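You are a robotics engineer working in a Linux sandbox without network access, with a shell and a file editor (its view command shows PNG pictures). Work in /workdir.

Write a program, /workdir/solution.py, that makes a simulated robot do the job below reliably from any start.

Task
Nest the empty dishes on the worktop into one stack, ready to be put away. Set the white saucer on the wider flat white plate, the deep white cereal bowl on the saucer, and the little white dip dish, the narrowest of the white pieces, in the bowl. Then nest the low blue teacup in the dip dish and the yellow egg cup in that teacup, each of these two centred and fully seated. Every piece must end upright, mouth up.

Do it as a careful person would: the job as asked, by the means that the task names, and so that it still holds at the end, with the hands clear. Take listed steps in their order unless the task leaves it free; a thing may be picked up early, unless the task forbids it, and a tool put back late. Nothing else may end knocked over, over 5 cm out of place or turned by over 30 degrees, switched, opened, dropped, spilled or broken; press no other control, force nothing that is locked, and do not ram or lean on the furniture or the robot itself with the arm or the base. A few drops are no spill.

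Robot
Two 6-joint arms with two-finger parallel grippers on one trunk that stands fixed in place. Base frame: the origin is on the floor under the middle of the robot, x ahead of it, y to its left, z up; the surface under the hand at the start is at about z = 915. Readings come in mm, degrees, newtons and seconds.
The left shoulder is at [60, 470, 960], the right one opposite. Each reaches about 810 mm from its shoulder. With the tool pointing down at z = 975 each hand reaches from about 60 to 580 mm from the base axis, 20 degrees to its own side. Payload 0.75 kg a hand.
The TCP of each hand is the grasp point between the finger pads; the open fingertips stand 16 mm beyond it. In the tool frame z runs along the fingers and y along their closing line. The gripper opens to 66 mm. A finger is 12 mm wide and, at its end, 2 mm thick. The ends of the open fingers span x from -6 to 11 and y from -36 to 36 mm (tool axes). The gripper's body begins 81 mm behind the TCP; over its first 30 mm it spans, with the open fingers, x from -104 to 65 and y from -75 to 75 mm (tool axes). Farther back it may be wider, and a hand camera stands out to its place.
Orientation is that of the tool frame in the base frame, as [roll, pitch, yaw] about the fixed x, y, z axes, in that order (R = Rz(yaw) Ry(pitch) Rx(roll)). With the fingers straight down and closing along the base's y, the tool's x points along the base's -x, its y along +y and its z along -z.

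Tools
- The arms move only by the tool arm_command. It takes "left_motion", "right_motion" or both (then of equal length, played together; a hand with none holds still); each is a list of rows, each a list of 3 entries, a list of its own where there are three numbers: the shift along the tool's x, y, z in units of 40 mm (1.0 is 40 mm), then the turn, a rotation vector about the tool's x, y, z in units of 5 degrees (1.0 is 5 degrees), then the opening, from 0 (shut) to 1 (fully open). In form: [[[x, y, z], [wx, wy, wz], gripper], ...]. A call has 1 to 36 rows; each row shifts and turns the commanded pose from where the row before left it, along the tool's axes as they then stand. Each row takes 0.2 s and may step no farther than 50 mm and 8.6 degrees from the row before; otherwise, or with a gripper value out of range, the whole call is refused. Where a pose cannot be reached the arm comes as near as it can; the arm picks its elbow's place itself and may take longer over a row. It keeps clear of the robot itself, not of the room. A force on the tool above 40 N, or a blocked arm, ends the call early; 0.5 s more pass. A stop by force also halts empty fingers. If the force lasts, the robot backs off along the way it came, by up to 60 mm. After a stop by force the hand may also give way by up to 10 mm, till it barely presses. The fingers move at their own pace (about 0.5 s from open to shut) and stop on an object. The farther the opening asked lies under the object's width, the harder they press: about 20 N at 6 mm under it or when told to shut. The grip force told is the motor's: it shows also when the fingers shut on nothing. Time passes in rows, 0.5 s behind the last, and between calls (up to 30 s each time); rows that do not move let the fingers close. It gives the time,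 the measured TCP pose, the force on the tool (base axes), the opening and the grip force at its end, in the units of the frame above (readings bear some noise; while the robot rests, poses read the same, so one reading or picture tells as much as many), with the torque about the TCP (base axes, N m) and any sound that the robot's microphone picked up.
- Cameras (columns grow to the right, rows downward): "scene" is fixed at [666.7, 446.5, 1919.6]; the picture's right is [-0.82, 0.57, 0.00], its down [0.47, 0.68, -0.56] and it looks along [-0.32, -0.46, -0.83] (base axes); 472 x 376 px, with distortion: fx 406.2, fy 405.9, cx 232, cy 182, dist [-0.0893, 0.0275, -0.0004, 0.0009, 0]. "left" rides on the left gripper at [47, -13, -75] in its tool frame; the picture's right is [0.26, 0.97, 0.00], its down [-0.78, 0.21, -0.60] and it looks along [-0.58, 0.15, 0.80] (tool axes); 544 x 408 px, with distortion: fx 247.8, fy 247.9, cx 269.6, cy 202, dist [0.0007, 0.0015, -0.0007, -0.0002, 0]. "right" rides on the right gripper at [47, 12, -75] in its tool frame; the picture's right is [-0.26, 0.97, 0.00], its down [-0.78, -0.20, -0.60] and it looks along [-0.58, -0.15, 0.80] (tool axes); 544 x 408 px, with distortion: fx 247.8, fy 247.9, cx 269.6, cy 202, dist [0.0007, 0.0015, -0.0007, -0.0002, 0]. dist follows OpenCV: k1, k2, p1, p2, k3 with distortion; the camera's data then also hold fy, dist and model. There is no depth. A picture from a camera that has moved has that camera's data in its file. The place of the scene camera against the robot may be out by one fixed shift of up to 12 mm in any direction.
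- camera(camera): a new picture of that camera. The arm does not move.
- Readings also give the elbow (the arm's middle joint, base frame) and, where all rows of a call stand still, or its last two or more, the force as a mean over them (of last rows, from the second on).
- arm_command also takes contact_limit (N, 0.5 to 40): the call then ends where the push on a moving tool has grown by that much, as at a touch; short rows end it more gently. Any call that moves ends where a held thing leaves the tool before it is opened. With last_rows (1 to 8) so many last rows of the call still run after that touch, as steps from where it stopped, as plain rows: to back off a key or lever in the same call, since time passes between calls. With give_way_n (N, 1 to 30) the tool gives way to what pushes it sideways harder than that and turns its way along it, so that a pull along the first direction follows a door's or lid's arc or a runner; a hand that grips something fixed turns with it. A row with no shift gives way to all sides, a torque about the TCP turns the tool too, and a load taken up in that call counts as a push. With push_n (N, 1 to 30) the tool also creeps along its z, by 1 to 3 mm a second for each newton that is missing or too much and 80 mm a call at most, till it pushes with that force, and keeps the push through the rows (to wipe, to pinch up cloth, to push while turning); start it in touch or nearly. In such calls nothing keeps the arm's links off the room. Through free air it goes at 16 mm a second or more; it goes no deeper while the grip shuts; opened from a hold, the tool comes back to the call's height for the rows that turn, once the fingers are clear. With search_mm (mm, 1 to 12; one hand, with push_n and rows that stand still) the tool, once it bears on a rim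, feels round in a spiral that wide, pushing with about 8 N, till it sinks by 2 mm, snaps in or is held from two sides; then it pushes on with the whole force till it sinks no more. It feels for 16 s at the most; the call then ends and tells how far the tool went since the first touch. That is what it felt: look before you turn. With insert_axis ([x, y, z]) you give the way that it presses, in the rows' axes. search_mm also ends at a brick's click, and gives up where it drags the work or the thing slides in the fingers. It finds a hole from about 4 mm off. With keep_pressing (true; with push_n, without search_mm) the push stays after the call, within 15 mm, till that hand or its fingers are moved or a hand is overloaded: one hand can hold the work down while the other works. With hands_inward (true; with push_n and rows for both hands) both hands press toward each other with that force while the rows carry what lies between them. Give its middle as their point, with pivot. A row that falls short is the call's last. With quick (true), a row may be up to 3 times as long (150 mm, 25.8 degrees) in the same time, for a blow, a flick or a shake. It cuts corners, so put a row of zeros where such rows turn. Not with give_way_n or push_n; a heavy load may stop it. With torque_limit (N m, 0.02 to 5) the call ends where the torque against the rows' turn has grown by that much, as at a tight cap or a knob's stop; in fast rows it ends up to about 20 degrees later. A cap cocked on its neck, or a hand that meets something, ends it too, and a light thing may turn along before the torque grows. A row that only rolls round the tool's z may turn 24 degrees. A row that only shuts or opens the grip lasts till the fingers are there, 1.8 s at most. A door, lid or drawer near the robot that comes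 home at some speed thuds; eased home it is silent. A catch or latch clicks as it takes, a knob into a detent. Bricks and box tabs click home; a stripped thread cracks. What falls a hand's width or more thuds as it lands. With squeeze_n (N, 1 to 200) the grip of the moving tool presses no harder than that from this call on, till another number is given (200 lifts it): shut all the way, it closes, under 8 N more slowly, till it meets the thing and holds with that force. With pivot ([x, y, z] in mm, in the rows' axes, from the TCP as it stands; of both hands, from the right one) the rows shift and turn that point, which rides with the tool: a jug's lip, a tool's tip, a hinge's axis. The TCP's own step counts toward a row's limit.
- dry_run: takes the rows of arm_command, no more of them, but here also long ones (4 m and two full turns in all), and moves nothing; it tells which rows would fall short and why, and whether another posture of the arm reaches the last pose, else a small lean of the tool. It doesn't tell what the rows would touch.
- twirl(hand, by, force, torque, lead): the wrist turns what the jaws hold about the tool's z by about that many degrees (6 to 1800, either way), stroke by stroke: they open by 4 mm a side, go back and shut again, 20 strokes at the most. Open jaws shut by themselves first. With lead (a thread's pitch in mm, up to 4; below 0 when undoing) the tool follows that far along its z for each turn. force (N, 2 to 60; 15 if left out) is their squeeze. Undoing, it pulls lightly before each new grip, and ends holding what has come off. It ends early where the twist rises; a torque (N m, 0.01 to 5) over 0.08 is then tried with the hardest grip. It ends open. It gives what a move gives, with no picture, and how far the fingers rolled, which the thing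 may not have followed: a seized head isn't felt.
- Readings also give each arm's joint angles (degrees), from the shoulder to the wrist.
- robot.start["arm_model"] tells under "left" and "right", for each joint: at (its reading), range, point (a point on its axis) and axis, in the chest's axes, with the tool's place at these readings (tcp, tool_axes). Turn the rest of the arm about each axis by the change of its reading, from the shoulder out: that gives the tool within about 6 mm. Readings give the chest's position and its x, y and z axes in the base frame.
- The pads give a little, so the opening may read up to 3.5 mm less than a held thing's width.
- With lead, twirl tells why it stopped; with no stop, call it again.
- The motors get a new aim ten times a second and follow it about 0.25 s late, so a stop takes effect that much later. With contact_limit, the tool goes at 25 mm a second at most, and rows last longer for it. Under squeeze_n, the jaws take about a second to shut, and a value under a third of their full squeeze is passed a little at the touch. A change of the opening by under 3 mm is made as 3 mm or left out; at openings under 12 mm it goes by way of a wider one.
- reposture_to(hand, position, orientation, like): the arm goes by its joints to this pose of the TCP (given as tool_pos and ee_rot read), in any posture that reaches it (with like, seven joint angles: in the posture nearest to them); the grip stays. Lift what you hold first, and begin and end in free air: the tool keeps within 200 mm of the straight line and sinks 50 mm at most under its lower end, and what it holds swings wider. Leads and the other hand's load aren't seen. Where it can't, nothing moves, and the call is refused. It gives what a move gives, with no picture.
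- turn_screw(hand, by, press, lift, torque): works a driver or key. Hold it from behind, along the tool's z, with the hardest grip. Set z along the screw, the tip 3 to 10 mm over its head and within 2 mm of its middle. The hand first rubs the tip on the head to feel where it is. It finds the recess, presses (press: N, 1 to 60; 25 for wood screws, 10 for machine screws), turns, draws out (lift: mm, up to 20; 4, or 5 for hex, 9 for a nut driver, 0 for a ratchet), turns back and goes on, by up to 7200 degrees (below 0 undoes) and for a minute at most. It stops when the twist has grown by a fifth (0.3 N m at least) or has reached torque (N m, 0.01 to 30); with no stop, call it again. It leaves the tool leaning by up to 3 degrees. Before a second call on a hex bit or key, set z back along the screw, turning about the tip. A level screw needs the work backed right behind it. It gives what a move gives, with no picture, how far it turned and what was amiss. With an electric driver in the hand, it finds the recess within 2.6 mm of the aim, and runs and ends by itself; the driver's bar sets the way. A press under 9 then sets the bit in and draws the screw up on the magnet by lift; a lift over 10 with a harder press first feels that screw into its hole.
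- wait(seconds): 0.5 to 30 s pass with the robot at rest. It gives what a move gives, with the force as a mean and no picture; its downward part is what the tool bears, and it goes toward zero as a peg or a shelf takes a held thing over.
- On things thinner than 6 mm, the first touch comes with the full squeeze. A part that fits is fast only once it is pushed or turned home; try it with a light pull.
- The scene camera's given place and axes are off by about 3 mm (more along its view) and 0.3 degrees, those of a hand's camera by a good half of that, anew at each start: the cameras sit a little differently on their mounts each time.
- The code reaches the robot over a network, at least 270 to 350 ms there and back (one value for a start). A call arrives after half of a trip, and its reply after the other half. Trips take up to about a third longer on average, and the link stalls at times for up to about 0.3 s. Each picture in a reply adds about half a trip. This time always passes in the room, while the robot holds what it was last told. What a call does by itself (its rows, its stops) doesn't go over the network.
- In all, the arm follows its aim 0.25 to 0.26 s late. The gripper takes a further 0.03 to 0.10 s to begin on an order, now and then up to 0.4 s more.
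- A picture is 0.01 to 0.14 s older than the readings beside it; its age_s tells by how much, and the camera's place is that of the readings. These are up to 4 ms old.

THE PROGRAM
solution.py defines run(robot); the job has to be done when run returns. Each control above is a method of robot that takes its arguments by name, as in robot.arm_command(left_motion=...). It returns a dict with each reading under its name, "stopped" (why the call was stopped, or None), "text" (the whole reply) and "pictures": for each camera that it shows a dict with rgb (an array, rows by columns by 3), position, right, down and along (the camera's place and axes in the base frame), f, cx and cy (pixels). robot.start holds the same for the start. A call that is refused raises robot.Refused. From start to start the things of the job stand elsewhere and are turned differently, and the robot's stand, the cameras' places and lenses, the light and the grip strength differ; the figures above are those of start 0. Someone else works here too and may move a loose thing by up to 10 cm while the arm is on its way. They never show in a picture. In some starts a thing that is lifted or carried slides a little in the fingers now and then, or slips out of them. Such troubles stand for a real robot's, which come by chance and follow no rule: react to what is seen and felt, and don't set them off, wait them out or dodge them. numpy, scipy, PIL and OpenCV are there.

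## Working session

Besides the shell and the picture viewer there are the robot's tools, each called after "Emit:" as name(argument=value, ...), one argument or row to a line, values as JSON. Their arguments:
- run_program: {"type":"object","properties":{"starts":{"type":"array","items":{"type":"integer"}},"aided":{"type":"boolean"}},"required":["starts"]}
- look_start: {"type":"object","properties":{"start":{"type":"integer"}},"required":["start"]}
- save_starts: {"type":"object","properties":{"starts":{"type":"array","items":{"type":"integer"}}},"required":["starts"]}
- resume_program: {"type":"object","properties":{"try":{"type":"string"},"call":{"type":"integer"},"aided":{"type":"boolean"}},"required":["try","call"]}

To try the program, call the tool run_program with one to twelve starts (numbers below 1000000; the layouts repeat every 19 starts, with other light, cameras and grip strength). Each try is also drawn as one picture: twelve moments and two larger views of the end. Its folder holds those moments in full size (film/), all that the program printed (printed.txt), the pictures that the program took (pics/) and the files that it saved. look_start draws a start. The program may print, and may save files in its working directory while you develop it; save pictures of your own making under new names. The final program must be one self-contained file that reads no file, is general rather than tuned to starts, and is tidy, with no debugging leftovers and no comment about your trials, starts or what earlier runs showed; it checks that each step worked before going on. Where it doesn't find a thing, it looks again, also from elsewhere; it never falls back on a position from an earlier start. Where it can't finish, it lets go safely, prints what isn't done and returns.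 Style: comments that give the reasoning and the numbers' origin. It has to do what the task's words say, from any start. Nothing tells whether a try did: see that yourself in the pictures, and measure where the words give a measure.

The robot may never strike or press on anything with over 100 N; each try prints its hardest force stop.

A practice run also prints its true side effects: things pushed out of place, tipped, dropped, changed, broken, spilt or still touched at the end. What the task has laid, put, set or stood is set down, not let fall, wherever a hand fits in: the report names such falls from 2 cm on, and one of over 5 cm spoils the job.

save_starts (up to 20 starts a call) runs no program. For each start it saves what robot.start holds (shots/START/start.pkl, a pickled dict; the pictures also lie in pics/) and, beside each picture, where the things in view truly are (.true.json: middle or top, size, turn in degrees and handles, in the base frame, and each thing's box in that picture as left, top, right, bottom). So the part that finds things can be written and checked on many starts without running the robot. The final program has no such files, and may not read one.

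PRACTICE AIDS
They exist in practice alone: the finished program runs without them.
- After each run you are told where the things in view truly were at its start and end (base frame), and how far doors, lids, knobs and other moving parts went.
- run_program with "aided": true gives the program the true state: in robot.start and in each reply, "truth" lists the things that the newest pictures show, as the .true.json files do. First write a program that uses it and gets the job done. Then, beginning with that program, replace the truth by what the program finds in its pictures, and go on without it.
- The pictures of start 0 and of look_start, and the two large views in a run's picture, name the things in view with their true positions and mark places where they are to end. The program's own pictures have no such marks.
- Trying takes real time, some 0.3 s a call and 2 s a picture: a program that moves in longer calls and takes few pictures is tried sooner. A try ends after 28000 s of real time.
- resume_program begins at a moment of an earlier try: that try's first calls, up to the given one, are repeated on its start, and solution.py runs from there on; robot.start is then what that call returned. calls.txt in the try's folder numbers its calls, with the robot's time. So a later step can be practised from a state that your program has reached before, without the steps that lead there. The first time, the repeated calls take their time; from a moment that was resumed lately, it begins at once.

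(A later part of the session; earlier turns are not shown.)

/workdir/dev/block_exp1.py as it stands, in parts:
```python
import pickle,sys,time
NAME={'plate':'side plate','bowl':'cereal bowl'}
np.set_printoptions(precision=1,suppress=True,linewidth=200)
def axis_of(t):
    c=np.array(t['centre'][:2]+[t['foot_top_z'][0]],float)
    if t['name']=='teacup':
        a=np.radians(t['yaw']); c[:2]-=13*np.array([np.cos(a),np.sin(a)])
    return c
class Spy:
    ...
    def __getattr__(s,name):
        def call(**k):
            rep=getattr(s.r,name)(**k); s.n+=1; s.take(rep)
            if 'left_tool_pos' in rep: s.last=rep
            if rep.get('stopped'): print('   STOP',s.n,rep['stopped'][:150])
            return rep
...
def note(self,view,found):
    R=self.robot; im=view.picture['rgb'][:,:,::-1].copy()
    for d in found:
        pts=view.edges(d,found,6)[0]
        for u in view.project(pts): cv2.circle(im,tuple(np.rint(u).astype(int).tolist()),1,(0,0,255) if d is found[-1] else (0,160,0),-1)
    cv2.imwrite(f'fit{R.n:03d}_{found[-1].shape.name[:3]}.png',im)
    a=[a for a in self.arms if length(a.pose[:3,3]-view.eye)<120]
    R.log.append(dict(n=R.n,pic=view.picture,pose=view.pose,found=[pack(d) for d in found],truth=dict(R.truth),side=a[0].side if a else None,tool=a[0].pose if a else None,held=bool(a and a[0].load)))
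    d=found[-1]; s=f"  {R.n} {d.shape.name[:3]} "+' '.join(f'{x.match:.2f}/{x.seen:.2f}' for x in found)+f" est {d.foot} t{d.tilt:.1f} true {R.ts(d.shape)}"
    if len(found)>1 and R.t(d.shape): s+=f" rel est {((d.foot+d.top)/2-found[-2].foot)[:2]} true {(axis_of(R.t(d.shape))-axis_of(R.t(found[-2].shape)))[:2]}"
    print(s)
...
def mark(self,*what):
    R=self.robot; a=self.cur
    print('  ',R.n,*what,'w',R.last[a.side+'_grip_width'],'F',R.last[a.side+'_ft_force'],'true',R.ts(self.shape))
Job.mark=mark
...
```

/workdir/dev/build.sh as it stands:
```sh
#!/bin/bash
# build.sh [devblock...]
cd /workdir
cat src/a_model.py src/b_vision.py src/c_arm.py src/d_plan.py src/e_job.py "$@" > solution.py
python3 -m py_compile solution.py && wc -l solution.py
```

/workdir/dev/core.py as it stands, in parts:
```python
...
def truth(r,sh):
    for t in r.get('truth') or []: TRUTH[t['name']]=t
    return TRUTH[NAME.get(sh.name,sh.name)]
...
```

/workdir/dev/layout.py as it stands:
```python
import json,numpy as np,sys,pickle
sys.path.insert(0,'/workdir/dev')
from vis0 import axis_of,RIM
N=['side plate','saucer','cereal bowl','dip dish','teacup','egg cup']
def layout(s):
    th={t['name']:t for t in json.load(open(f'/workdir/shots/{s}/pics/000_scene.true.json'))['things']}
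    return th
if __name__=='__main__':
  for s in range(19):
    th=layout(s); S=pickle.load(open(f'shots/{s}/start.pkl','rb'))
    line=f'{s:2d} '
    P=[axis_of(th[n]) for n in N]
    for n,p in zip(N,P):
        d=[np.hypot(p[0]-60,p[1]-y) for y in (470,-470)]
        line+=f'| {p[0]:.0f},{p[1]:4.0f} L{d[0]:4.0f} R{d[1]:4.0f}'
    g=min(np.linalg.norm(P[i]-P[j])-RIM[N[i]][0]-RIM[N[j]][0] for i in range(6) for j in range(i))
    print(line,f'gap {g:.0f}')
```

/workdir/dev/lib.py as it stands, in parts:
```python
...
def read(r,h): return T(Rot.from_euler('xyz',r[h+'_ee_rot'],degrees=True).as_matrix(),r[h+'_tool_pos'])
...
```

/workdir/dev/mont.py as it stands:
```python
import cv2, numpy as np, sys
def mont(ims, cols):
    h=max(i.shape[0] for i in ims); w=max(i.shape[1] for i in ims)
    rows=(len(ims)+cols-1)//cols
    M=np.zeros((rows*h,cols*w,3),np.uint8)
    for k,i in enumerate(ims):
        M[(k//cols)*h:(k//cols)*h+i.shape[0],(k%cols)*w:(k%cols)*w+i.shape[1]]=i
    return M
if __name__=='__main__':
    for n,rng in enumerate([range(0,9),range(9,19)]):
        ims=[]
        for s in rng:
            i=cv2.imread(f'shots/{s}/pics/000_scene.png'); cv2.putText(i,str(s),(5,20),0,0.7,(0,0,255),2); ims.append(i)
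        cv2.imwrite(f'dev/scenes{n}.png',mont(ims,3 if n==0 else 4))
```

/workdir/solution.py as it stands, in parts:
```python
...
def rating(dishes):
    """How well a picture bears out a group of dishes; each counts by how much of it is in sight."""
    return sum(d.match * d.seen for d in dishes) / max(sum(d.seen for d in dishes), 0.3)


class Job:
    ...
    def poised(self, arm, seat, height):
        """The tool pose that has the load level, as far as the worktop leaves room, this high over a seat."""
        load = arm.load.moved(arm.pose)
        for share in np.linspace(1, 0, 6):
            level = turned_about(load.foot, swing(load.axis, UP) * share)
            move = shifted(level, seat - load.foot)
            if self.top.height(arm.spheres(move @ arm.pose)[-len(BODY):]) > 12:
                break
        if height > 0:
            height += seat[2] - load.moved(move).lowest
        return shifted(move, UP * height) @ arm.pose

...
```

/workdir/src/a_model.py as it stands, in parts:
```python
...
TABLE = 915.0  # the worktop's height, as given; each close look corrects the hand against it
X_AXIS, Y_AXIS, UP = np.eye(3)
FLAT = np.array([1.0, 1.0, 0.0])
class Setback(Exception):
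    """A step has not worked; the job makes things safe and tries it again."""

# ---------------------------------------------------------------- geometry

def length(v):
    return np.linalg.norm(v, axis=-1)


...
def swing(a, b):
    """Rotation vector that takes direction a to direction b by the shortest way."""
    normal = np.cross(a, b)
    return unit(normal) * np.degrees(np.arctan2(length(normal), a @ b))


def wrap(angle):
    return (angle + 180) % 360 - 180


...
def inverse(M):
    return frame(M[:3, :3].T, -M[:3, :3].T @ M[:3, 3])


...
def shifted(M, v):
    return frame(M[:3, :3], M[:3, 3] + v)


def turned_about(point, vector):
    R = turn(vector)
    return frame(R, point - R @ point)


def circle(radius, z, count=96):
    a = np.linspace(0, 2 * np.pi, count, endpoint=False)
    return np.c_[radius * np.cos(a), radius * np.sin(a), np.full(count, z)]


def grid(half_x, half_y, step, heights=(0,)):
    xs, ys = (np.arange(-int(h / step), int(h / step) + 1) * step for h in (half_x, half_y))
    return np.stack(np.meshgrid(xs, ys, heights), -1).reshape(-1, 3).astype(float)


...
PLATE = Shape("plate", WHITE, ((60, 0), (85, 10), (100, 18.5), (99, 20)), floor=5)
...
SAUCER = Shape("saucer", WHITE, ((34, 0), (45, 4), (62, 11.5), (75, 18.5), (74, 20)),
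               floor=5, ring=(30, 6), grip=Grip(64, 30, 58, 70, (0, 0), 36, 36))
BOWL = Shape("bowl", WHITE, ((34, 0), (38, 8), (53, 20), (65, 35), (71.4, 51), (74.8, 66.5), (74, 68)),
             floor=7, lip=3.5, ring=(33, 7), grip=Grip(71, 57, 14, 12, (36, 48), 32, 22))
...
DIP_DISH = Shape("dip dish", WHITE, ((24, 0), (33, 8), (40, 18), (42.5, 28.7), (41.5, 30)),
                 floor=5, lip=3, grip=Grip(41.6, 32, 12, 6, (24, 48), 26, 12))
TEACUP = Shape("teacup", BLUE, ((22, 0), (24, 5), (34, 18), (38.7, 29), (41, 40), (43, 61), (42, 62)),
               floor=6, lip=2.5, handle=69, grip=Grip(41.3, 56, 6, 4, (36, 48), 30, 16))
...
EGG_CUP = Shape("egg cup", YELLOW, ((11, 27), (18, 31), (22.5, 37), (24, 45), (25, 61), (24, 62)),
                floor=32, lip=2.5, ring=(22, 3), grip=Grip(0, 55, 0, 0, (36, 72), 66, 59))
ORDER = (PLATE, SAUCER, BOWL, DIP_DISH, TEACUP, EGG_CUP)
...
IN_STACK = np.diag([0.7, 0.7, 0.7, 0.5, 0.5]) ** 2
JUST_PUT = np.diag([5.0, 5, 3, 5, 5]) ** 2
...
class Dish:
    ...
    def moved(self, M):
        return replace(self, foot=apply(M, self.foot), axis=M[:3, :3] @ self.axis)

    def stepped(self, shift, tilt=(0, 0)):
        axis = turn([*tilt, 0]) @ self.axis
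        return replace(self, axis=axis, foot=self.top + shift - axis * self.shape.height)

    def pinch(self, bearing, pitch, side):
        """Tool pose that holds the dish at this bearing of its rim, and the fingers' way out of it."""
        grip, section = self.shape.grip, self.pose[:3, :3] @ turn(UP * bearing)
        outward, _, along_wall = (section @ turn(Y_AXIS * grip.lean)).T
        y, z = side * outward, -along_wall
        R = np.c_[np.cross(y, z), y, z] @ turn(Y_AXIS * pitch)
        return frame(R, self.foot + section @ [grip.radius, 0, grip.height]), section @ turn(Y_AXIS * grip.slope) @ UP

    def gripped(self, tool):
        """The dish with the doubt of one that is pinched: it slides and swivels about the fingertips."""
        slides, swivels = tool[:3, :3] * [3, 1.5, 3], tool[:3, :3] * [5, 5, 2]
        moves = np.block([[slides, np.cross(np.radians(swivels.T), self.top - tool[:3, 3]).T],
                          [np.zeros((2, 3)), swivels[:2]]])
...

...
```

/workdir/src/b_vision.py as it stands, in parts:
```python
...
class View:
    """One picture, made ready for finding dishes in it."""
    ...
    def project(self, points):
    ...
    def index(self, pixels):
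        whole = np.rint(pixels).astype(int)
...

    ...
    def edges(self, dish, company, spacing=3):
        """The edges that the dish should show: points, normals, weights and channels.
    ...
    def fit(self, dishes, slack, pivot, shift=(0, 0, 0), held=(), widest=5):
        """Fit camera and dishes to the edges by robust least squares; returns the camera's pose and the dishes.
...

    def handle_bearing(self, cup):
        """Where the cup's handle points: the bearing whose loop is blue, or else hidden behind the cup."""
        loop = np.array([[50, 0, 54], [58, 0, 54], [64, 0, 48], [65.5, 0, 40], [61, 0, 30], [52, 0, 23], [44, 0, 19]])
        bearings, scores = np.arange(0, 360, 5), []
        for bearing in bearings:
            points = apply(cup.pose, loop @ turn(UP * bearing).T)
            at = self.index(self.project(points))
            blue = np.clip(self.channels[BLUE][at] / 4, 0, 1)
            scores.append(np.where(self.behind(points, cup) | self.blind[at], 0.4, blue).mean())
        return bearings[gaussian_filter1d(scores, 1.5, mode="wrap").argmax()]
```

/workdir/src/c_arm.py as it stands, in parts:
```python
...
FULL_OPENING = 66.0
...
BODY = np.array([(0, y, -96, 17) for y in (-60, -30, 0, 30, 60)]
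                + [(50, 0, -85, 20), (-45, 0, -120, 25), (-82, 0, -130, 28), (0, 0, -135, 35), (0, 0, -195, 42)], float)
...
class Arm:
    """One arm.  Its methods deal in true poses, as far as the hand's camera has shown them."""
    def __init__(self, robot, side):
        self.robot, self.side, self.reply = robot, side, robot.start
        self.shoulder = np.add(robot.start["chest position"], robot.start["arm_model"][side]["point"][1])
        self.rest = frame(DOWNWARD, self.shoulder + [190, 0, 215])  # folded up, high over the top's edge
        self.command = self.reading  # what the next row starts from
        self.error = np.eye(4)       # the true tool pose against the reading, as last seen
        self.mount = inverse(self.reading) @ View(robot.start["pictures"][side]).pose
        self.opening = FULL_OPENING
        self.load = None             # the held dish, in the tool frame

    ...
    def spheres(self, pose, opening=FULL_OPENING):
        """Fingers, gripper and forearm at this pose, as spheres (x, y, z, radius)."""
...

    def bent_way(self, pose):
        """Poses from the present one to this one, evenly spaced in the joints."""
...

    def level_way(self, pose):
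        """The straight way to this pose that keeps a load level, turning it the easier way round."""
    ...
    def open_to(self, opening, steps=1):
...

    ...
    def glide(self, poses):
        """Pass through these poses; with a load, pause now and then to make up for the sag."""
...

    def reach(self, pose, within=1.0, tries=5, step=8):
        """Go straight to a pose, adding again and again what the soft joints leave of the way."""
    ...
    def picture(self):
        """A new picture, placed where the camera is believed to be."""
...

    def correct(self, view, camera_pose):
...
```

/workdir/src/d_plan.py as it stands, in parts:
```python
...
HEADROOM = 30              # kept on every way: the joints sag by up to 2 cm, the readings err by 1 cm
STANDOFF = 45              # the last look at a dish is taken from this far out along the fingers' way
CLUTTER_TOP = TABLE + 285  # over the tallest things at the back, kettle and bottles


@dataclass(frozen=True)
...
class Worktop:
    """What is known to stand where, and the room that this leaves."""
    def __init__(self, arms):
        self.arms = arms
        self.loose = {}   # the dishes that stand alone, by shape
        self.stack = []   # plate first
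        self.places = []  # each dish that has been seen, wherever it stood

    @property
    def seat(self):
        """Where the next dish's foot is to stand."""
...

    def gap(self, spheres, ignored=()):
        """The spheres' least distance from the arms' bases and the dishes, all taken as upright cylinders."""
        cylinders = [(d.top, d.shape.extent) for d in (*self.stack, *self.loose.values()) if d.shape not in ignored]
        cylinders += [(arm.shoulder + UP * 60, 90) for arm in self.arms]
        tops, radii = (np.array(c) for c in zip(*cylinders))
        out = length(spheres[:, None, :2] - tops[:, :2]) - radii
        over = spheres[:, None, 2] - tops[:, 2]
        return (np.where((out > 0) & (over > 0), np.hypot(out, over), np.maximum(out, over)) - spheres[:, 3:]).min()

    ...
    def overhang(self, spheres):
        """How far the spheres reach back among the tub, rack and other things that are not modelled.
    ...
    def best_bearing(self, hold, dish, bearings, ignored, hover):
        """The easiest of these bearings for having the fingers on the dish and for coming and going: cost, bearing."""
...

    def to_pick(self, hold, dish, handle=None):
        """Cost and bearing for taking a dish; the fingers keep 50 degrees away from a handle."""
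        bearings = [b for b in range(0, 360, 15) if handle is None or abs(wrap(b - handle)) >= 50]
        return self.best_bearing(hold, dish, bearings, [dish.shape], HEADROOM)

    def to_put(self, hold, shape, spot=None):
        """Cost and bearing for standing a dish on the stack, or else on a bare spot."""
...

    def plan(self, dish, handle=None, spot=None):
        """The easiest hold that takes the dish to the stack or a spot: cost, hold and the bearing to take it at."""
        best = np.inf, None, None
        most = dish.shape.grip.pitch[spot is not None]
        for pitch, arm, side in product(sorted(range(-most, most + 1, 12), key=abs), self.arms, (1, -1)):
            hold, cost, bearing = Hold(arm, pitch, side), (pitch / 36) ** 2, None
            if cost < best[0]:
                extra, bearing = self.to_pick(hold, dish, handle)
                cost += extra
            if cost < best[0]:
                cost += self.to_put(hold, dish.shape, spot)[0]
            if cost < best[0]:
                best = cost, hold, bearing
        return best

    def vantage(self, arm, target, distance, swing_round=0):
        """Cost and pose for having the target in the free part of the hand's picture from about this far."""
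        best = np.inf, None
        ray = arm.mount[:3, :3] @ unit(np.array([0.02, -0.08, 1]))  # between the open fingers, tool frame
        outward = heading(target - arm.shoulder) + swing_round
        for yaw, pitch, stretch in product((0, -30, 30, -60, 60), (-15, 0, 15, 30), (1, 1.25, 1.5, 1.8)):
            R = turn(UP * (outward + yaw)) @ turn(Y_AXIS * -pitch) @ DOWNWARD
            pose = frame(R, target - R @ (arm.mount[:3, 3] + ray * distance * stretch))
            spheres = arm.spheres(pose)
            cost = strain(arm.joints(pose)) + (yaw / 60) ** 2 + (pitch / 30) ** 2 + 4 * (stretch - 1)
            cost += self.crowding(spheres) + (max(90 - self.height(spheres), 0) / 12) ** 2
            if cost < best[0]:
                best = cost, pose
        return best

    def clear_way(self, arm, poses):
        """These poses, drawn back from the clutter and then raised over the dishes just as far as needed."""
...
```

View /workdir/dev/v.png

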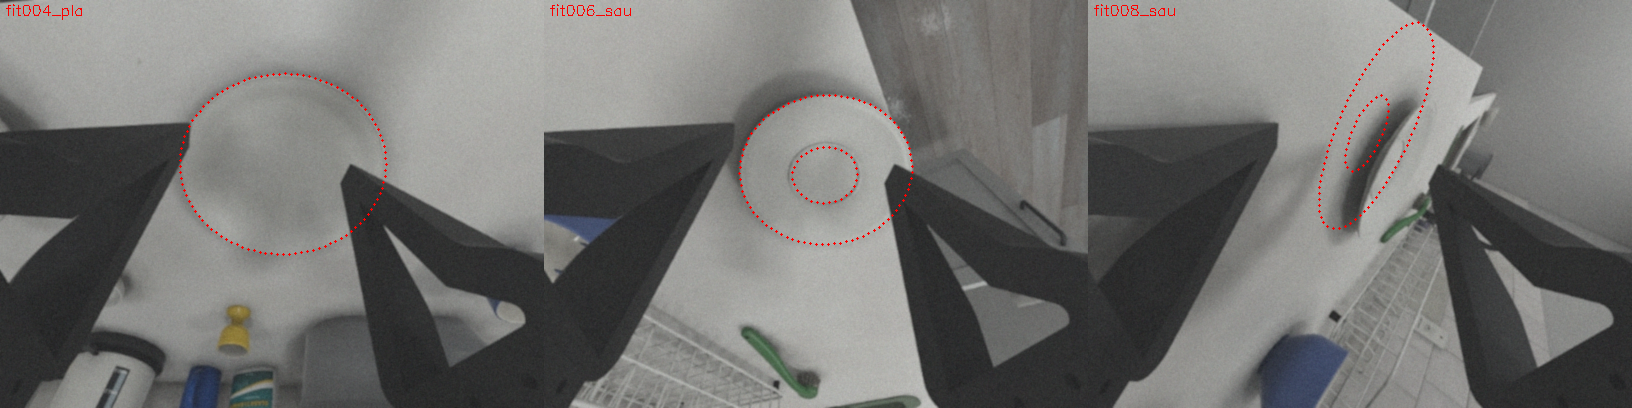

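View /workdir/runs/007_start18/film.png

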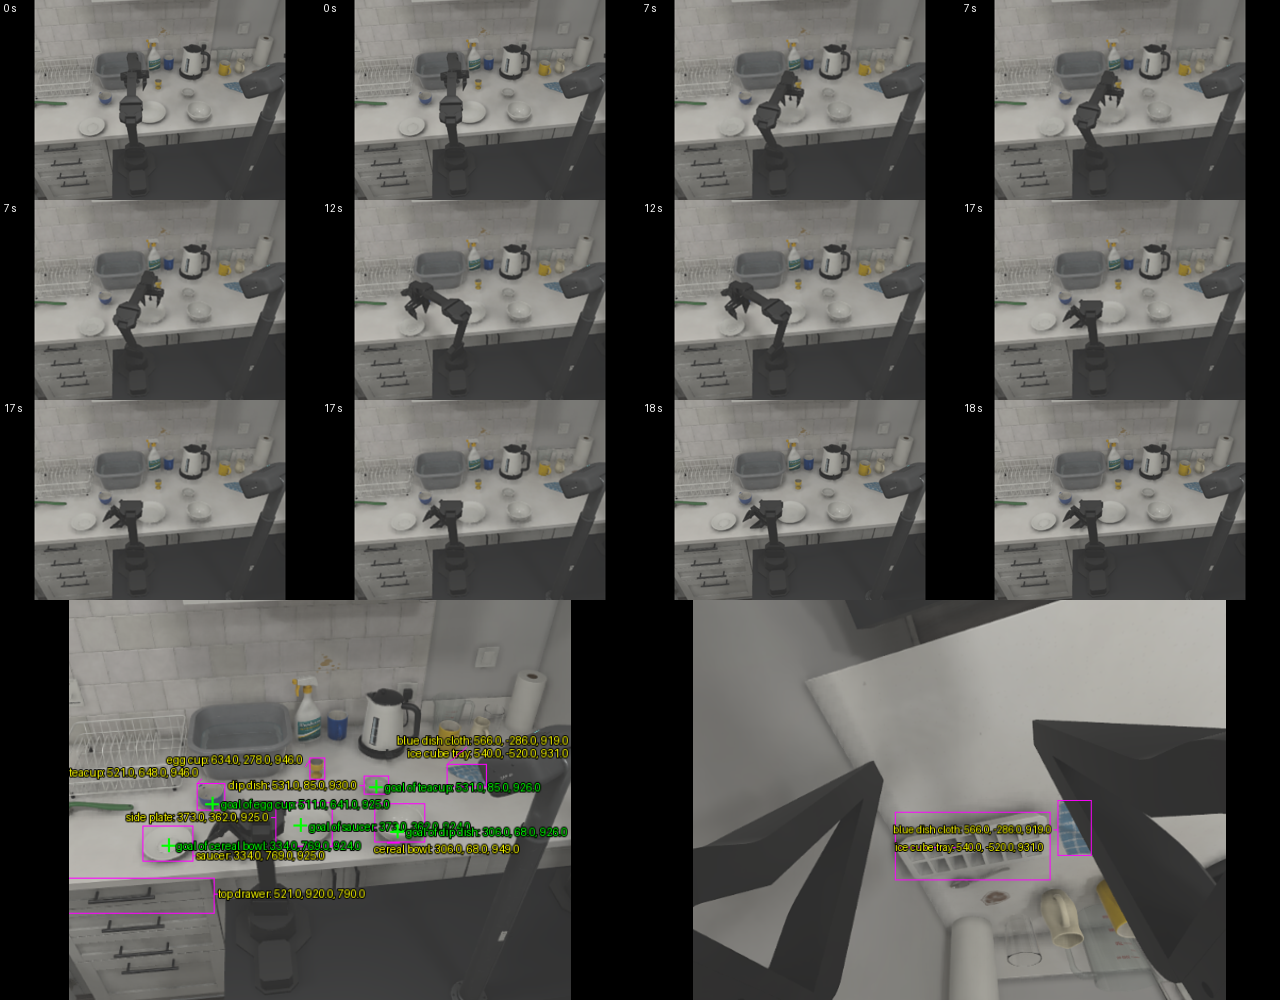

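```bash
cd /workdir; cat > src/e_job.py <<'E'
# ---------------------------------------------------------------- the job

MIDDLE, HALF_DEPTH, HALF_WIDTH = np.array([520, 80, TABLE]), 340, 780  # the part of the top within reach
SURE = 0.5  # right dishes match from 0.6 up in a hand's picture, wrong ones up to 0.4


def rating(dishes):
    """How well a picture bears out a group of dishes; each counts by how much of it is in sight."""
    return sum(d.match * d.seen for d in dishes) / max(sum(d.seen for d in dishes), 0.4)


def moved_to(dishes, spot):
    return [d.stepped((spot - dishes[0].foot) * FLAT) for d in dishes]


class Job:
    def __init__(self, robot):
        self.robot = robot
        self.arms = [Arm(robot, side) for side in ("left", "right")]
        self.top = Worktop(self.arms)

    def note(self, view, found):
        pass

    def mark(self, arm, *what):
        pass

    # ------------------------------------------------------------ moving

    def travel(self, arm, goal):
        """Take a hand and its load to a pose, with the other arm out of the way."""
        if goal is not arm.rest:
            self.park(other for other in self.arms if other is not arm)
        way = arm.level_way(goal) if arm.load else arm.bent_way(goal)
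        arm.glide([*self.top.clear_way(arm, way), goal])

    def park(self, arms):
        for arm in arms:
            if length(arm.pose[:3, 3] - arm.rest[:3, 3]) > 40:
                self.travel(arm, arm.rest)

    # ------------------------------------------------------------ finding

    def look(self, arm, dishes, halves):
        """Fit dishes that stand together to a new hand picture, searching ever wider; None if they are not in it."""
        view = arm.picture()
        for half in halves:
            shifts = view.search(dishes, half, half, (-8, 0, 8) if half < 60 else (0,), count=3)
            fits = [view.fit(dishes, (6, 2.5), arm.pose[:3, 3], shift) for shift in shifts]
            camera, found = max(fits, key=lambda fit: rating(fit[1]))
            if rating(found) > SURE and self.top.has_room_for(found):
                arm.correct(view, camera)
                if found[-1].shape.handle:
                    self.top.handle = view.handle_bearing(found[-1])
                self.note(view, found)
                return found
        self.note(view, found)
        return None

    def examine(self, dishes, arm=None, distance=220, halves=(45, 140), swing_round=0):
        """Go and look at dishes where they are thought to be, with this arm or else the handier one."""
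        views = [(*self.top.vantage(a, dishes[-1].top, distance, swing_round), a) for a in ([arm] if arm else self.arms)]
        _, pose, arm = min(views, key=lambda view: view[0])
        if pose is None:
            return None
        self.travel(arm, pose)
        return self.look(arm, dishes, halves)

    def scene(self):
        self.park(self.arms)
        return View(self.robot.camera(camera="scene")["pictures"]["scene"])

    def guesses(self, view, dishes):
        """Where on the whole top the scene camera may show these dishes, likeliest first."""
        dishes = moved_to(dishes, MIDDLE)
        fits = [view.fit(dishes, (6, 0.2), view.eye, shift, widest=3)[1]
                for shift in view.search(dishes, HALF_DEPTH, HALF_WIDTH, count=6)]
        return sorted(filter(self.top.has_room_for, fits), key=lambda found: -sum(d.score for d in found))

    def search(self, dishes):
        """Find dishes afresh: by the scene camera's guesses, then by going over the top with the hands."""
        for guess in self.guesses(self.scene(), dishes)[:3]:
            found = self.examine(guess, distance=300)
            if found:
                return found
        for spot in sorted(MIDDLE + grid(100, 750, 240) - [40, 0, 0], key=lambda spot: spot[1]):
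            found = self.examine(moved_to(dishes, spot), distance=400, halves=(260,))
            if found:
                return found
        raise Lost(f"the {dishes[-1].shape.name} is nowhere to be seen")

    def find(self, dishes, arm=None, distance=220):
        """Look closely at dishes where they were last seen; failing that from elsewhere, then everywhere."""
        found = self.examine(dishes, arm, distance)
        if not found:
            found = self.examine(dishes, None, 340, swing_round=35) or self.search(dishes)
            self.top.record(found)
            found = self.examine(found, arm, distance)
        if not found:
            raise Setback(f"the {dishes[-1].shape.name} does not show clearly")
        self.top.record(found)
        return found

    def survey(self):
        """Find all the dishes before anything is carried among them."""
        view = self.scene()
        # The cups go first: their colour makes them sure, and the dip dish has the teacup's rim.
        for shape in (TEACUP, EGG_CUP, PLATE, BOWL, SAUCER, DIP_DISH):
            for guess in self.guesses(view, [Dish(shape, MIDDLE)])[:1]:
                self.top.record(guess, sure=False)
        for shape in sorted(ORDER, key=lambda shape: -self.top.group(shape)[0].foot[1]):
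            self.find(self.top.group(shape), distance=280)

    # ------------------------------------------------------------ handling

    def pick(self, hold, shape, bearing):
        arm, grip, group = hold.arm, shape.grip, self.top.group(shape)
        pose, way_out = group[-1].pinch(bearing, hold.pitch, hold.side)
        self.travel(arm, shifted(pose, way_out * STANDOFF))
        arm.reach(shifted(pose, way_out * STANDOFF), within=4, tries=2)
        handle = self.top.handle
        found = self.look(arm, group, (20,))
        self.top.handle = handle
        if not found:
            raise Setback(f"the {shape.name} is not where it was")
        self.top.record(found)
        pose, way_out = found[-1].pinch(bearing, hold.pitch, hold.side)
        arm.opening = grip.approach
        arm.reach(shifted(pose, way_out * 32), within=1.5)
        arm.reach(shifted(pose, way_out * 8), within=2, tries=1)
        self.mark(arm, "near", arm.reach(pose))
        arm.open_to(0)
        self.mark(arm, "shut")
        arm.load = self.top.loose.pop(shape).moved(inverse(arm.pose))
        arm.reach(shifted(pose, UP * 28), within=4, tries=2, step=5)
        self.check_load(arm)

    def check_load(self, arm):
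        view, pose = arm.picture(), arm.pose
        fits = []
        for sag in (-12, -6, 0, 6, 12):
            guess = arm.load.moved(pose @ turned_about(np.zeros(3), X_AXIS * sag)).gripped(pose)
            fits.append(view.fit([], (0.1, 0.1), pose[:3, 3], held=[guess], widest=10)[1])
        found = max(fits, key=rating)
        self.note(view, found)
        arm.load = found[0].moved(inverse(pose))

    def sight(self, arm, half):
        view, pose = arm.picture(), arm.pose
        load = arm.load.moved(pose).gripped(pose)
        fits = [view.fit(self.top.stack, (4, 1.5), pose[:3, 3], shift, held=[load], widest=7)
                for shift in view.search(self.top.stack, half, half, company=[load], count=3)]
        camera, found = max(fits, key=lambda fit: rating(fit[1]))
        arm.correct(view, camera)
        self.note(view, found)
        arm.load = found[-1].moved(inverse(arm.pose))
        self.top.stack = moved_to(self.top.stack, found[0].foot)

    def poised(self, arm, seat, height):
        """The tool pose that has the load level, as far as the worktop leaves room, this high over a seat."""
        load = arm.load.moved(arm.pose)
        for share in np.linspace(1, 0, 6):
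            level = turned_about(load.foot, swing(load.axis, UP) * share)
            move = shifted(level, seat - load.foot)
            if self.top.height(arm.spheres(move @ arm.pose)[-len(BODY):]) > 12:
                break
        if height > 0:
            height += seat[2] - load.moved(move).lowest
        return shifted(move, UP * height) @ arm.pose

    def put(self, hold, spot=None):
        arm, shape, top = hold.arm, hold.arm.load.shape, self.top
        bearing = top.to_put(hold, shape, spot)[1]
        pose, way_out = Dish(shape, top.seat if spot is None else spot).pinch(bearing, hold.pitch, hold.side)
        if spot is None:
            hover = max(d.top[2] for d in top.stack) - top.seat[2]
            self.travel(arm, shifted(pose, UP * (hover + HEADROOM + 5)))
            arm.reach(self.poised(arm, top.seat, hover + 25), within=4, tries=2)
            self.sight(arm, 25)
            for height in sorted({hover + 8, min(hover, 30) + 4, 5}, reverse=True):
                self.mark(arm, "to", round(height), arm.reach(self.poised(arm, top.seat, height), within=1.5))
                self.sight(arm, 4)
            self.mark(arm, "seat", arm.reach(self.poised(arm, top.seat, -1), tries=3, step=3))
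            self.sight(arm, 4)
        else:
            self.travel(arm, shifted(pose, UP * HEADROOM))
            self.check_load(arm)
            arm.reach(self.poised(arm, spot, 8), within=2)
            self.mark(arm, "spot", arm.reach(self.poised(arm, spot, -4), tries=3, step=3))
        load, arm.load = arm.load.moved(arm.pose), None
        arm.open_to(shape.grip.release, 3)
        self.mark(arm, "open")
        arm.reach(shifted(arm.pose, way_out * STANDOFF), within=5, tries=2, step=5)
        arm.open_to(FULL_OPENING)
        top.loose[shape] = replace(load, doubt=JUST_PUT) if spot is None else Dish(shape, spot)

    def nest(self, shape):
        top = self.top
        dish = top.loose[shape]
        spot = None
        cost, hold, bearing = top.plan(dish)
        if hold is None:
            spot, hold, bearing = top.relay(dish, self.scene())
        self.mark(hold.arm, "plan", shape.name, hold.arm.side, hold.pitch, hold.side, bearing, spot)
        if spot is None:
            self.find(top.stack, hold.arm, 240)
        self.find(top.group(shape), hold.arm)
        self.pick(hold, shape, top.to_pick(hold, top.loose[shape])[1])
        self.put(hold, spot)
        self.find(top.group(shape), hold.arm)
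        if spot is None:
            top.stack.append(replace(top.loose.pop(shape), doubt=IN_STACK))

    def recover(self):
        for arm in self.arms:
            if arm.load:
                raise Lost("holding")
            arm.opening = FULL_OPENING

    def work(self):
        self.survey()
        setbacks = 0
        while len(self.top.stack) < len(ORDER):
            try:
                self.nest(ORDER[len(self.top.stack)])
            except Setback as setback:
                print("Trying again:", setback)
                setbacks += 1
                if setbacks > 5:
                    raise Lost("too many")
                self.recover()
        self.park(self.arms)


def run(robot):
    Job(robot).work()
E
python3 - <<'E'
p='/workdir/src/a_model.py'; s=open(p).read()
s=s.replace('''

# ---------------------------------------------------------------- geometry''','''

class Lost(Exception):
    """The job cannot go on."""


# ---------------------------------------------------------------- geometry''')
open(p,'w').write(s)
p='/workdir/src/d_plan.py'; s=open(p).read()
s=s.replace('''        self.places = []  # each dish that has been seen, wherever it stood
''','''        self.places = []  # each dish that a hand has seen, wherever it stood
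        self.handle = 0   # the bearing of the teacup's handle
''')
s=s.replace('''    def gap(self, spheres''','''    def group(self, shape):
        """The dish as last seen, after those that it stands on or in."""
        if shape is PLATE:
            return self.stack or [Dish(PLATE, MIDDLE)]
        dish = self.loose.get(shape, Dish(shape, MIDDLE))
        return [*self.stack, dish] if dish.foot[2] > TABLE + 2 else [dish]

    def record(self, group, sure=True):
        """Note where a group of dishes has been seen."""
        self.places += group[:1] * sure
        if group[0].shape is PLATE:
            count = max(len(self.stack), 1)
            self.stack, group = group[:count], group[count:]
        self.loose.update({dish.shape: dish for dish in group})

    def has_room_for(self, group):
        """Whether no other dish is known to stand there, which would then be what was seen."""
        dish, shapes = group[0], [d.shape for d in group]
        return all(length((other.foot - dish.foot)[:2]) > 0.6 * (other.shape.radius + dish.shape.radius)
                   for other in (*self.stack, *self.loose.values()) if other.shape not in shapes)

    def gap(self, spheres''')
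s=s.replace('''    def to_pick(self, hold, dish, handle=None):
        """Cost and bearing for taking a dish; the fingers keep 50 degrees away from a handle."""
        bearings = [b for b in range(0, 360, 15) if handle is None or abs(wrap(b - handle)) >= 50]
        return self.best_bearing(hold, dish, bearings, [dish.shape], HEADROOM)
''','''    def to_pick(self, hold, dish):
        """Cost and bearing for taking a dish; the fingers keep 50 degrees away from a handle."""
        bearings = [b for b in range(0, 360, 15) if not dish.shape.handle or abs(wrap(b - self.handle)) >= 50]
        return self.best_bearing(hold, dish, bearings, [d.shape for d in self.group(dish.shape)], HEADROOM)
''')
s=s.replace("def plan(self, dish, handle=None, spot=None):","def plan(self, dish, spot=None):").replace("self.to_pick(hold, dish, handle)","self.to_pick(hold, dish)")
s=s.replace('''    def vantage(self''','''    def relay(self, dish, view):
        """For a dish that no one hold brings to the stack: a bare spot on the way, and hold and bearing to get there."""
        options, room = [], dish.shape.extent + 20
        for spot in MIDDLE + grid(200, 600, 40):
            there = Dish(dish.shape, spot)
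            skin = there.skin()
            if self.gap(skin, [dish.shape]) > HEADROOM and self.overhang(skin) < 0 and view.bare(spot, room):
                # Near to a shoulder that is near the stack, near to one that is near the dish, and not far to carry.
                legs = [min(max(length(p - arm.shoulder) for p in (spot, end)) + 0.3 * length(spot - arm.shoulder)
                            for arm in self.arms) for end in (self.seat, dish.foot)]
                options.append((sum(legs) + 0.2 * length(spot - dish.foot), there))
        plans = []
        for _, there in sorted(options, key=lambda option: option[0])[:8]:
            cost, hold, bearing = self.plan(dish, there.foot)
            plans.append((cost + self.plan(there)[0], there.foot, hold, bearing))
        if not any(np.isfinite(plan[0]) for plan in plans):
            raise Lost(f"no arm can bring the {dish.shape.name} to the stack")
        return min(plans, key=lambda plan: plan[0])[1:]

    def vantage(self''')
s=s.replace("CLUTTER_TOP = TABLE + 285  # over the tallest things at the back, kettle and bottles\n","CLUTTER_TOP = TABLE + 285  # over the tallest things at the back, kettle and bottles\nMIDDLE, HALF_DEPTH, HALF_WIDTH = np.array([520, 80, TABLE]), 340, 780  # the part of the top within reach\n")
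open(p,'w').write(s)
p='/workdir/src/e_job.py'; s=open(p).read()
s=s.replace("MIDDLE, HALF_DEPTH, HALF_WIDTH = np.array([520, 80, TABLE]), 340, 780  # the part of the top within reach\n","")
open(p,'w').write(s)
p='/workdir/src/b_vision.py'; s=open(p).read()
s=s.replace('''    def handle_bearing(''','''    def bare(self, spot, radius):
        """Whether a round patch of the worktop shows with nothing on it: no edge, and no colour."""
        if "plain" not in self.maps:
            sharp = [cv2.GaussianBlur(c, (0, 0), 1.2) - cv2.GaussianBlur(c, (0, 0), 3) for c in self.channels]
            self.maps["plain"] = (np.abs(sharp).max(0) < 2) & (np.max(self.channels[1:], axis=0) < 4) & ~self.blind
        patch = grid(radius, radius, 4)
        return self.maps["plain"][self.index(self.project(spot + patch[length(patch) < radius]))].mean() > 0.99

    def handle_bearing(''')
open(p,'w').write(s)
E
cat > dev/load.py <<'E'
import sys,pickle,time; sys.path.insert(0,'/workdir/dev')
exec(''.join(open(f'/workdir/src/{n}.py').read() for n in ('a_model','b_vision','c_arm','d_plan','e_job')))
from layout import layout,N,axis_of
from mont import mont
np.set_printoptions(precision=1,suppress=True,linewidth=200)
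class R: pass
def start(s):
    r=R(); r.start=pickle.load(open(f'/workdir/shots/{s}/start.pkl','rb')); return r
E
cat > dev/tplan.py <<'E'
from load import *
ims=[]
for s in range(19):
    r=start(s); th=layout(s); J=Job(r); W=J.top
    ds=[Dish(sh,axis_of(th[n]).astype(float)) for sh,n in zip(ORDER,N)]
    for d in ds: W.record([d])
    W.handle=th['teacup']['yaw']; line=f'{s:2d}'; t0=time.time(); v=View(r.start['pictures']['scene'])
    im=v.picture['rgb'][:,:,::-1].copy()
    for p in MIDDLE+grid(340,760,20):
        if v.bare(p,45): cv2.circle(im,tuple(np.rint(v.project(p)).astype(int).tolist()),1,(0,0,255),-1)
    ims.append(im)
    v.bare=lambda p,r: p[0]-r>205
    for d in ds[1:]:
        c,h,b=W.plan(d)
        if h is None:
            try:
                spot,h,b=W.relay(d,v); line+=f' | via {spot[:2]} {h.arm.side[0]} p{h.pitch}'
                d=Dish(d.shape,spot); c,h,b=W.plan(d); line+=f' {c:.1f} {h.arm.side[0]} p{h.pitch}'
            except Lost as e: line+=' | LOST '+d.shape.name
        del W.loose[d.shape]; W.stack.append(Dish(d.shape,W.seat))
    print(line,f'{time.time()-t0:.1f}s')
cv2.imwrite('/workdir/dev/v.png',mont(ims[:12],4))
E
cd dev; python3 tplan.py
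```

```text
 0 | via [ 320. -360.] r p-48 0.2 r p0 4.1s
 1 | via [ 360. -400.] r p-60 1.1 r p-24 5.4s
 2 | via [ 320. -360.] r p-48 1.0 r p-24 5.2s
 3 | via [ 320. -480.] r p-60 2.3 r p-36 5.4s
 4 | via [ 320. -480.] r p-60 2.0 r p-36 5.3s
 5 | LOST egg cup 4.6s
 6 | via [ 320. -480.] r p-60 1.3 r p-36 5.5s
 7 | LOST teacup | via [ 320. -360.] r p-48 0.5 r p-12 7.1s
 8 | via [320.  40.] l p-24 1.1 r p-24 4.2s
 9 | via [ 320. -360.] r p-48 0.4 r p0 | via [ 320. -480.] r p72 0.5 r p-12 7.1s
10 1.0s
11 1.0s
12 | LOST teacup | via [ 320. -480.] r p-60 1.3 r p-36 7.9s
13 1.0s
14 | via [ 320. -360.] r p-48 0.7 r p-24 4.6s
15 | via [ 320. -480.] r p-60 1.3 r p-36 5.1s
16 | via [ 320. -480.] r p-60 1.3 r p-36 5.4s
17 | via [ 320. -160.] r p0 1.6 l p-36 | via [320.   0.] r p-24 0.7 l p-12 | LOST egg cup 11.8s
18 0.9s
```

View /workdir/dev/v.png

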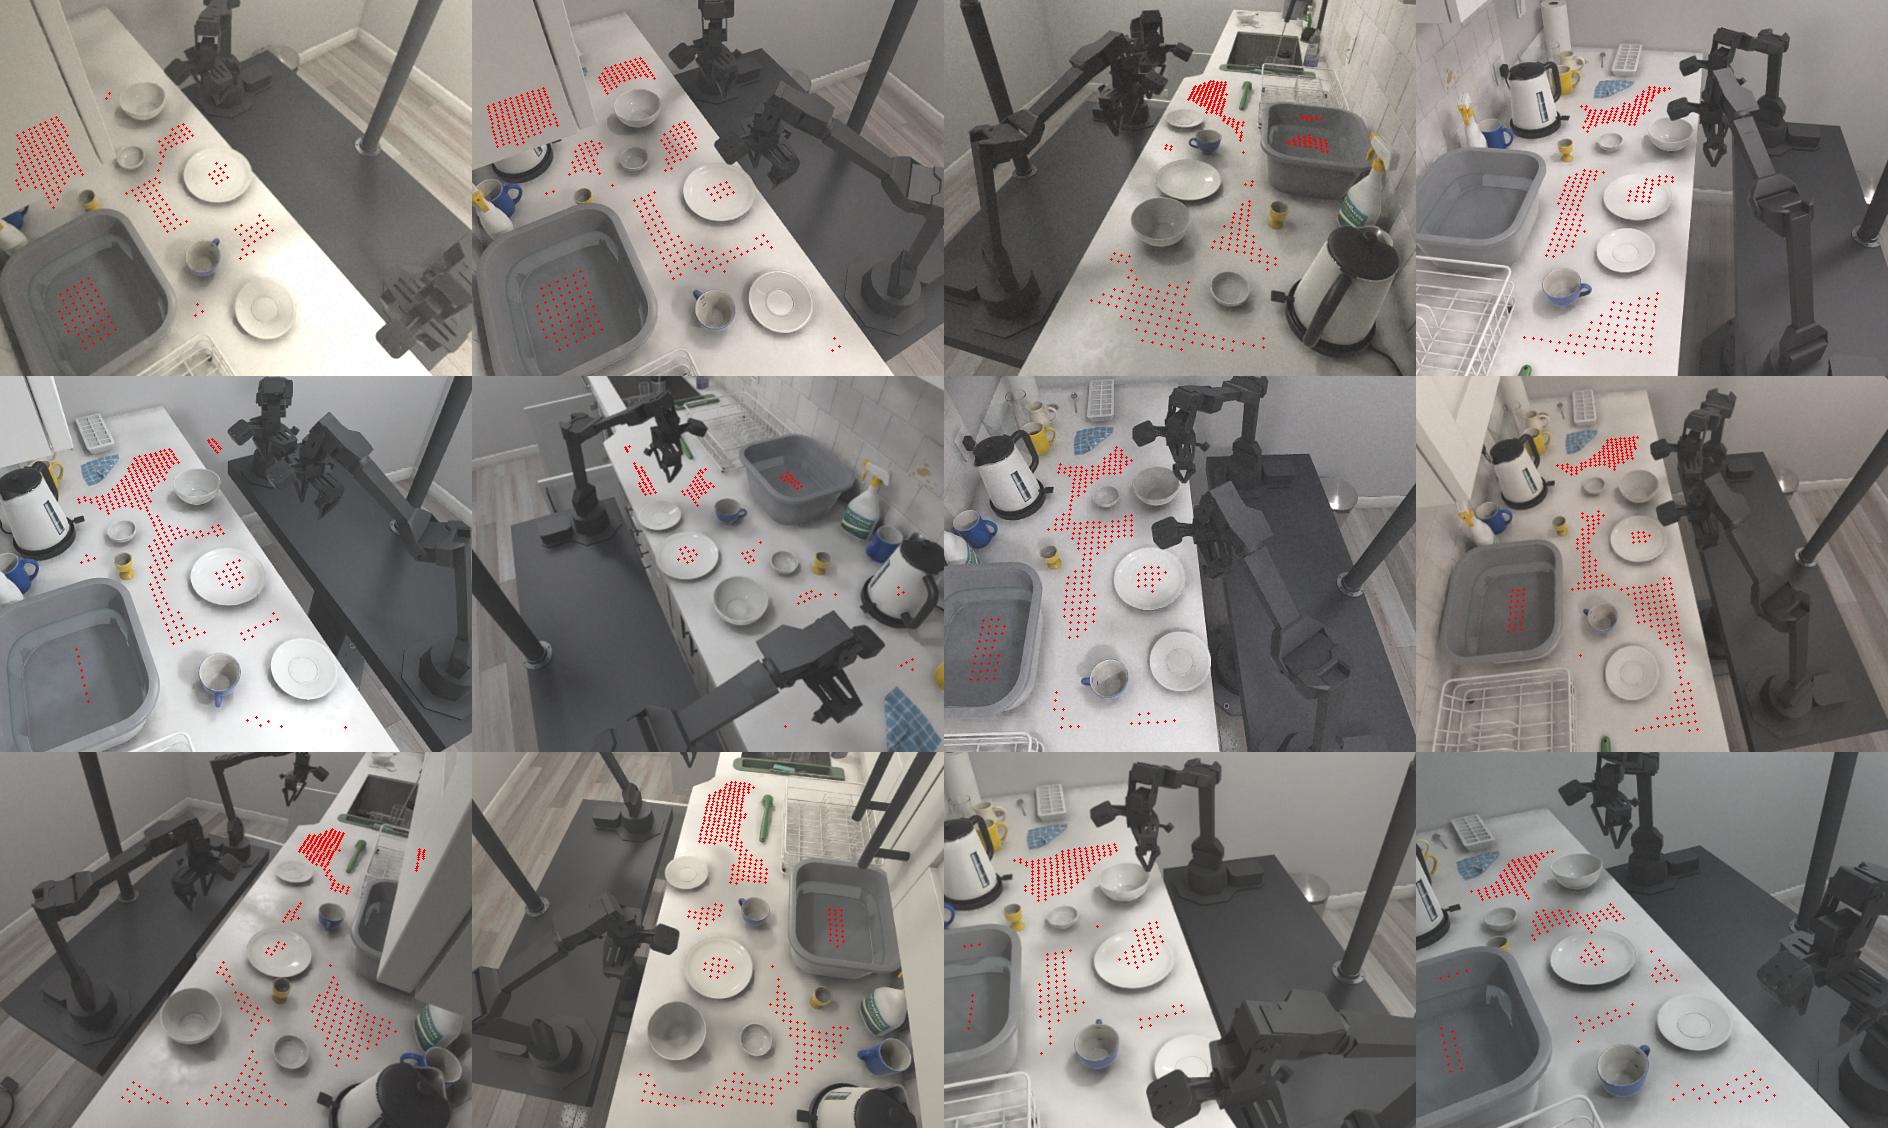

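```bash
cd /workdir; python3 - <<'E'
p='/workdir/src/d_plan.py'; s=open(p).read()
old=s[s.index("    def relay("):s.index("    def vantage(")]
new='''    def relay(self, dish, view):
        """For a dish that no one hold brings to the stack: a bare spot on the way, and hold and bearing to get there."""
        def stretch(ends, limit):
            return min(sum(max((length(end - arm.shoulder) - 420) / (limit - 420), 0) ** 3 for end in ends)
                       for arm in self.arms)

        options = []
        for spot in MIDDLE + grid(220, 600, 30):
            skin = Dish(dish.shape, spot).skin()
            if self.gap(skin, [dish.shape]) > HEADROOM and self.overhang(skin) < 0 and view.bare(spot, dish.shape.extent + 25):
                # A first rating by distance alone: a slanting hand reaches about 740 mm, a steep one 620.
                options.append((stretch((dish.foot, spot), 740) + stretch((spot, self.seat), 620)
                                + length(spot - dish.foot) / 2000, spot))
        plans = []
        for _, spot in sorted(options, key=lambda option: option[0])[:6]:
            cost, hold, bearing = self.plan(dish, spot)
            plans.append((cost + self.plan(Dish(dish.shape, spot))[0], spot, hold, bearing))
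        if not any(np.isfinite(plan[0]) for plan in plans):
            raise Lost(f"no arm can bring the {dish.shape.name} to the stack")
        return min(plans, key=lambda plan: plan[0])[1:]

'''
s=s.replace(old,new); open(p,'w').write(s)
E
cd dev; python3 tplan.py
cat > block_dev.py <<'E'


# ======== development only
import pickle,sys,time,traceback
NAME={'plate':'side plate','bowl':'cereal bowl'}
np.set_printoptions(precision=1,suppress=True,linewidth=200)
def axis_of(t):
    c=np.array(t['centre'][:2]+[t.get('foot_top_z',[0])[0]],float)
    if t['name']=='teacup':
        a=np.radians(t['yaw']); c[:2]-=13*np.array([np.cos(a),np.sin(a)])
    return c
class Spy:
    def __init__(s,robot): s.r=robot; s.start=robot.start; s.truth={}; s.n=0; s.log=[]; s.last=robot.start; s.take(robot.start); s.f=open('trace.txt','w')
    def take(s,rep):
        for t in rep.get('truth',[]) or []: s.truth[t['name']]=t
    def p(s,*a): print(*a,file=s.f,flush=True)
    def __getattr__(s,name):
        def call(**k):
            rep=getattr(s.r,name)(**k); s.n+=1; s.take(rep)
            if 'left_tool_pos' in rep: s.last=rep
            if rep.get('stopped'): s.p('   STOP',s.n,rep['text'][:400].replace('\n',' '))
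            if 'sound' in rep.get('text','').lower() or 'thud' in rep.get('text',''): s.p('   SOUND',s.n,[l for l in rep['text'].split('\n') if 'sound' in l.lower() or 'thud' in l])
            return rep
        return call
    def t(s,sh): return s.truth.get(NAME.get(sh.name,sh.name))
    def ts(s,sh):
        t=s.t(sh); return f"{axis_of(t)} t{t.get('tilt')} z{t.get('foot_top_z',[0,0])[1]:.0f}" if t else '?'
def pack(d): return dict(name=d.shape.name,foot=d.foot,axis=d.axis,doubt=d.doubt,match=d.match,seen=d.seen)
def note(self,view,found):
    R=self.robot; im=view.picture['rgb'][:,:,::-1].copy()
    for d in found:
        pts=view.edges(d,found,6)[0]
        for u in view.project(pts): cv2.circle(im,tuple(np.rint(u).astype(int).tolist()),1,(0,0,255) if d is found[-1] else (0,160,0),-1)
    cv2.imwrite(f'fit{R.n:03d}_{found[-1].shape.name[:3]}.jpg',im)
    a=[a for a in self.arms if length(a.pose[:3,3]-view.eye)<120]
    R.log.append(dict(n=R.n,pic=view.picture,pose=view.pose,found=[pack(d) for d in found],truth=dict(R.truth),side=a[0].side if a else None,tool=a[0].pose if a else None,held=bool(a and a[0].load),fn=sys._getframe(1).f_code.co_name))
    d=found[-1]; s=f"  {R.n} {sys._getframe(1).f_code.co_name[:5]} {d.shape.name[:3]} "+' '.join(f'{x.match:.2f}/{x.seen:.2f}' for x in found)+f" est {d.foot} t{d.tilt:.1f} true {R.ts(d.shape)}"
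    if len(found)>1: s+=f" rel {((d.foot+d.top)/2-found[-2].foot)}"
    if len(found)>1 and R.t(d.shape): s+=f" true {(axis_of(R.t(d.shape))-axis_of(R.t(found[-2].shape)))[:2]}"
    R.p(s)
Job.note=note
def mark(self,a,*what):
    R=self.robot; sh=ORDER[min(len(self.top.stack),5)]
    R.p('  ',R.n,*what,'w',R.last[a.side+'_grip_width'],'F',R.last[a.side+'_ft_force'],'true',R.ts(sh))
Job.mark=mark
_run=run
def run(robot):
    R=Spy(robot); t0=time.time()
    import builtins
    globals()['print']=lambda *a,**k:(builtins.print(*a,**k), None if 'file' in k else builtins.print('##',R.n,*a,file=R.f,flush=True))
    try: _run(R)
    except BaseException:
        R.p(traceback.format_exc()); raise
    finally:
        R.p('calls',R.n,'real',round(time.time()-t0),'cpu',round(time.process_time()))
        pickle.dump(R.log,open('log.pkl','wb'))
E
./build.sh dev/block_dev.py
```

```text
 0 | via [ 430. -310.] r p-48 0.3 r p0 3.4s
 1 | via [ 430. -250.] r p-60 1.2 r p-24 4.2s
 2 | via [ 430. -250.] r p-48 1.1 r p-24 4.2s
 3 | via [310.  20.] r p-60 1.7 l p-36 4.5s
 4 | via [310.  80.] r p-60 1.5 l p-36 4.5s
 5 | via [310. -70.] r p-48 1.0 l p-24 3.9s
 6 | via [ 430. -250.] r p-60 1.4 r p-36 4.3s
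 7 | via [310.  80.] l p-12 1.0 r p-24 | via [ 490. -340.] r p-48 0.7 r p-12 5.8s
 8 | via [310.  50.] l p-24 1.1 r p-24 3.3s
 9 | via [310. -70.] l p-48 0.6 r p-12 | via [ 460. -340.] r p72 0.6 r p-12 5.6s
10 1.0s
11 0.9s
12 | via [310. -40.] l p-36 1.0 r p-24 | via [ 490. -370.] r p-60 1.4 r p-36 7.0s
13 0.9s
14 | via [ 430. -250.] r p-48 0.8 r p-24 3.7s
15 | via [ 430. -220.] r p-60 1.5 r p-36 4.3s
16 | via [ 460. -280.] r p-60 1.4 r p-36 4.4s
17 | via [310. -10.] r p0 0.6 l p0 | via [310.  20.] r p-24 0.6 l p-12 | via [310.  80.] r p-60 0.9 l p-24 9.7s
18 0.9s
1165 solution.py
```

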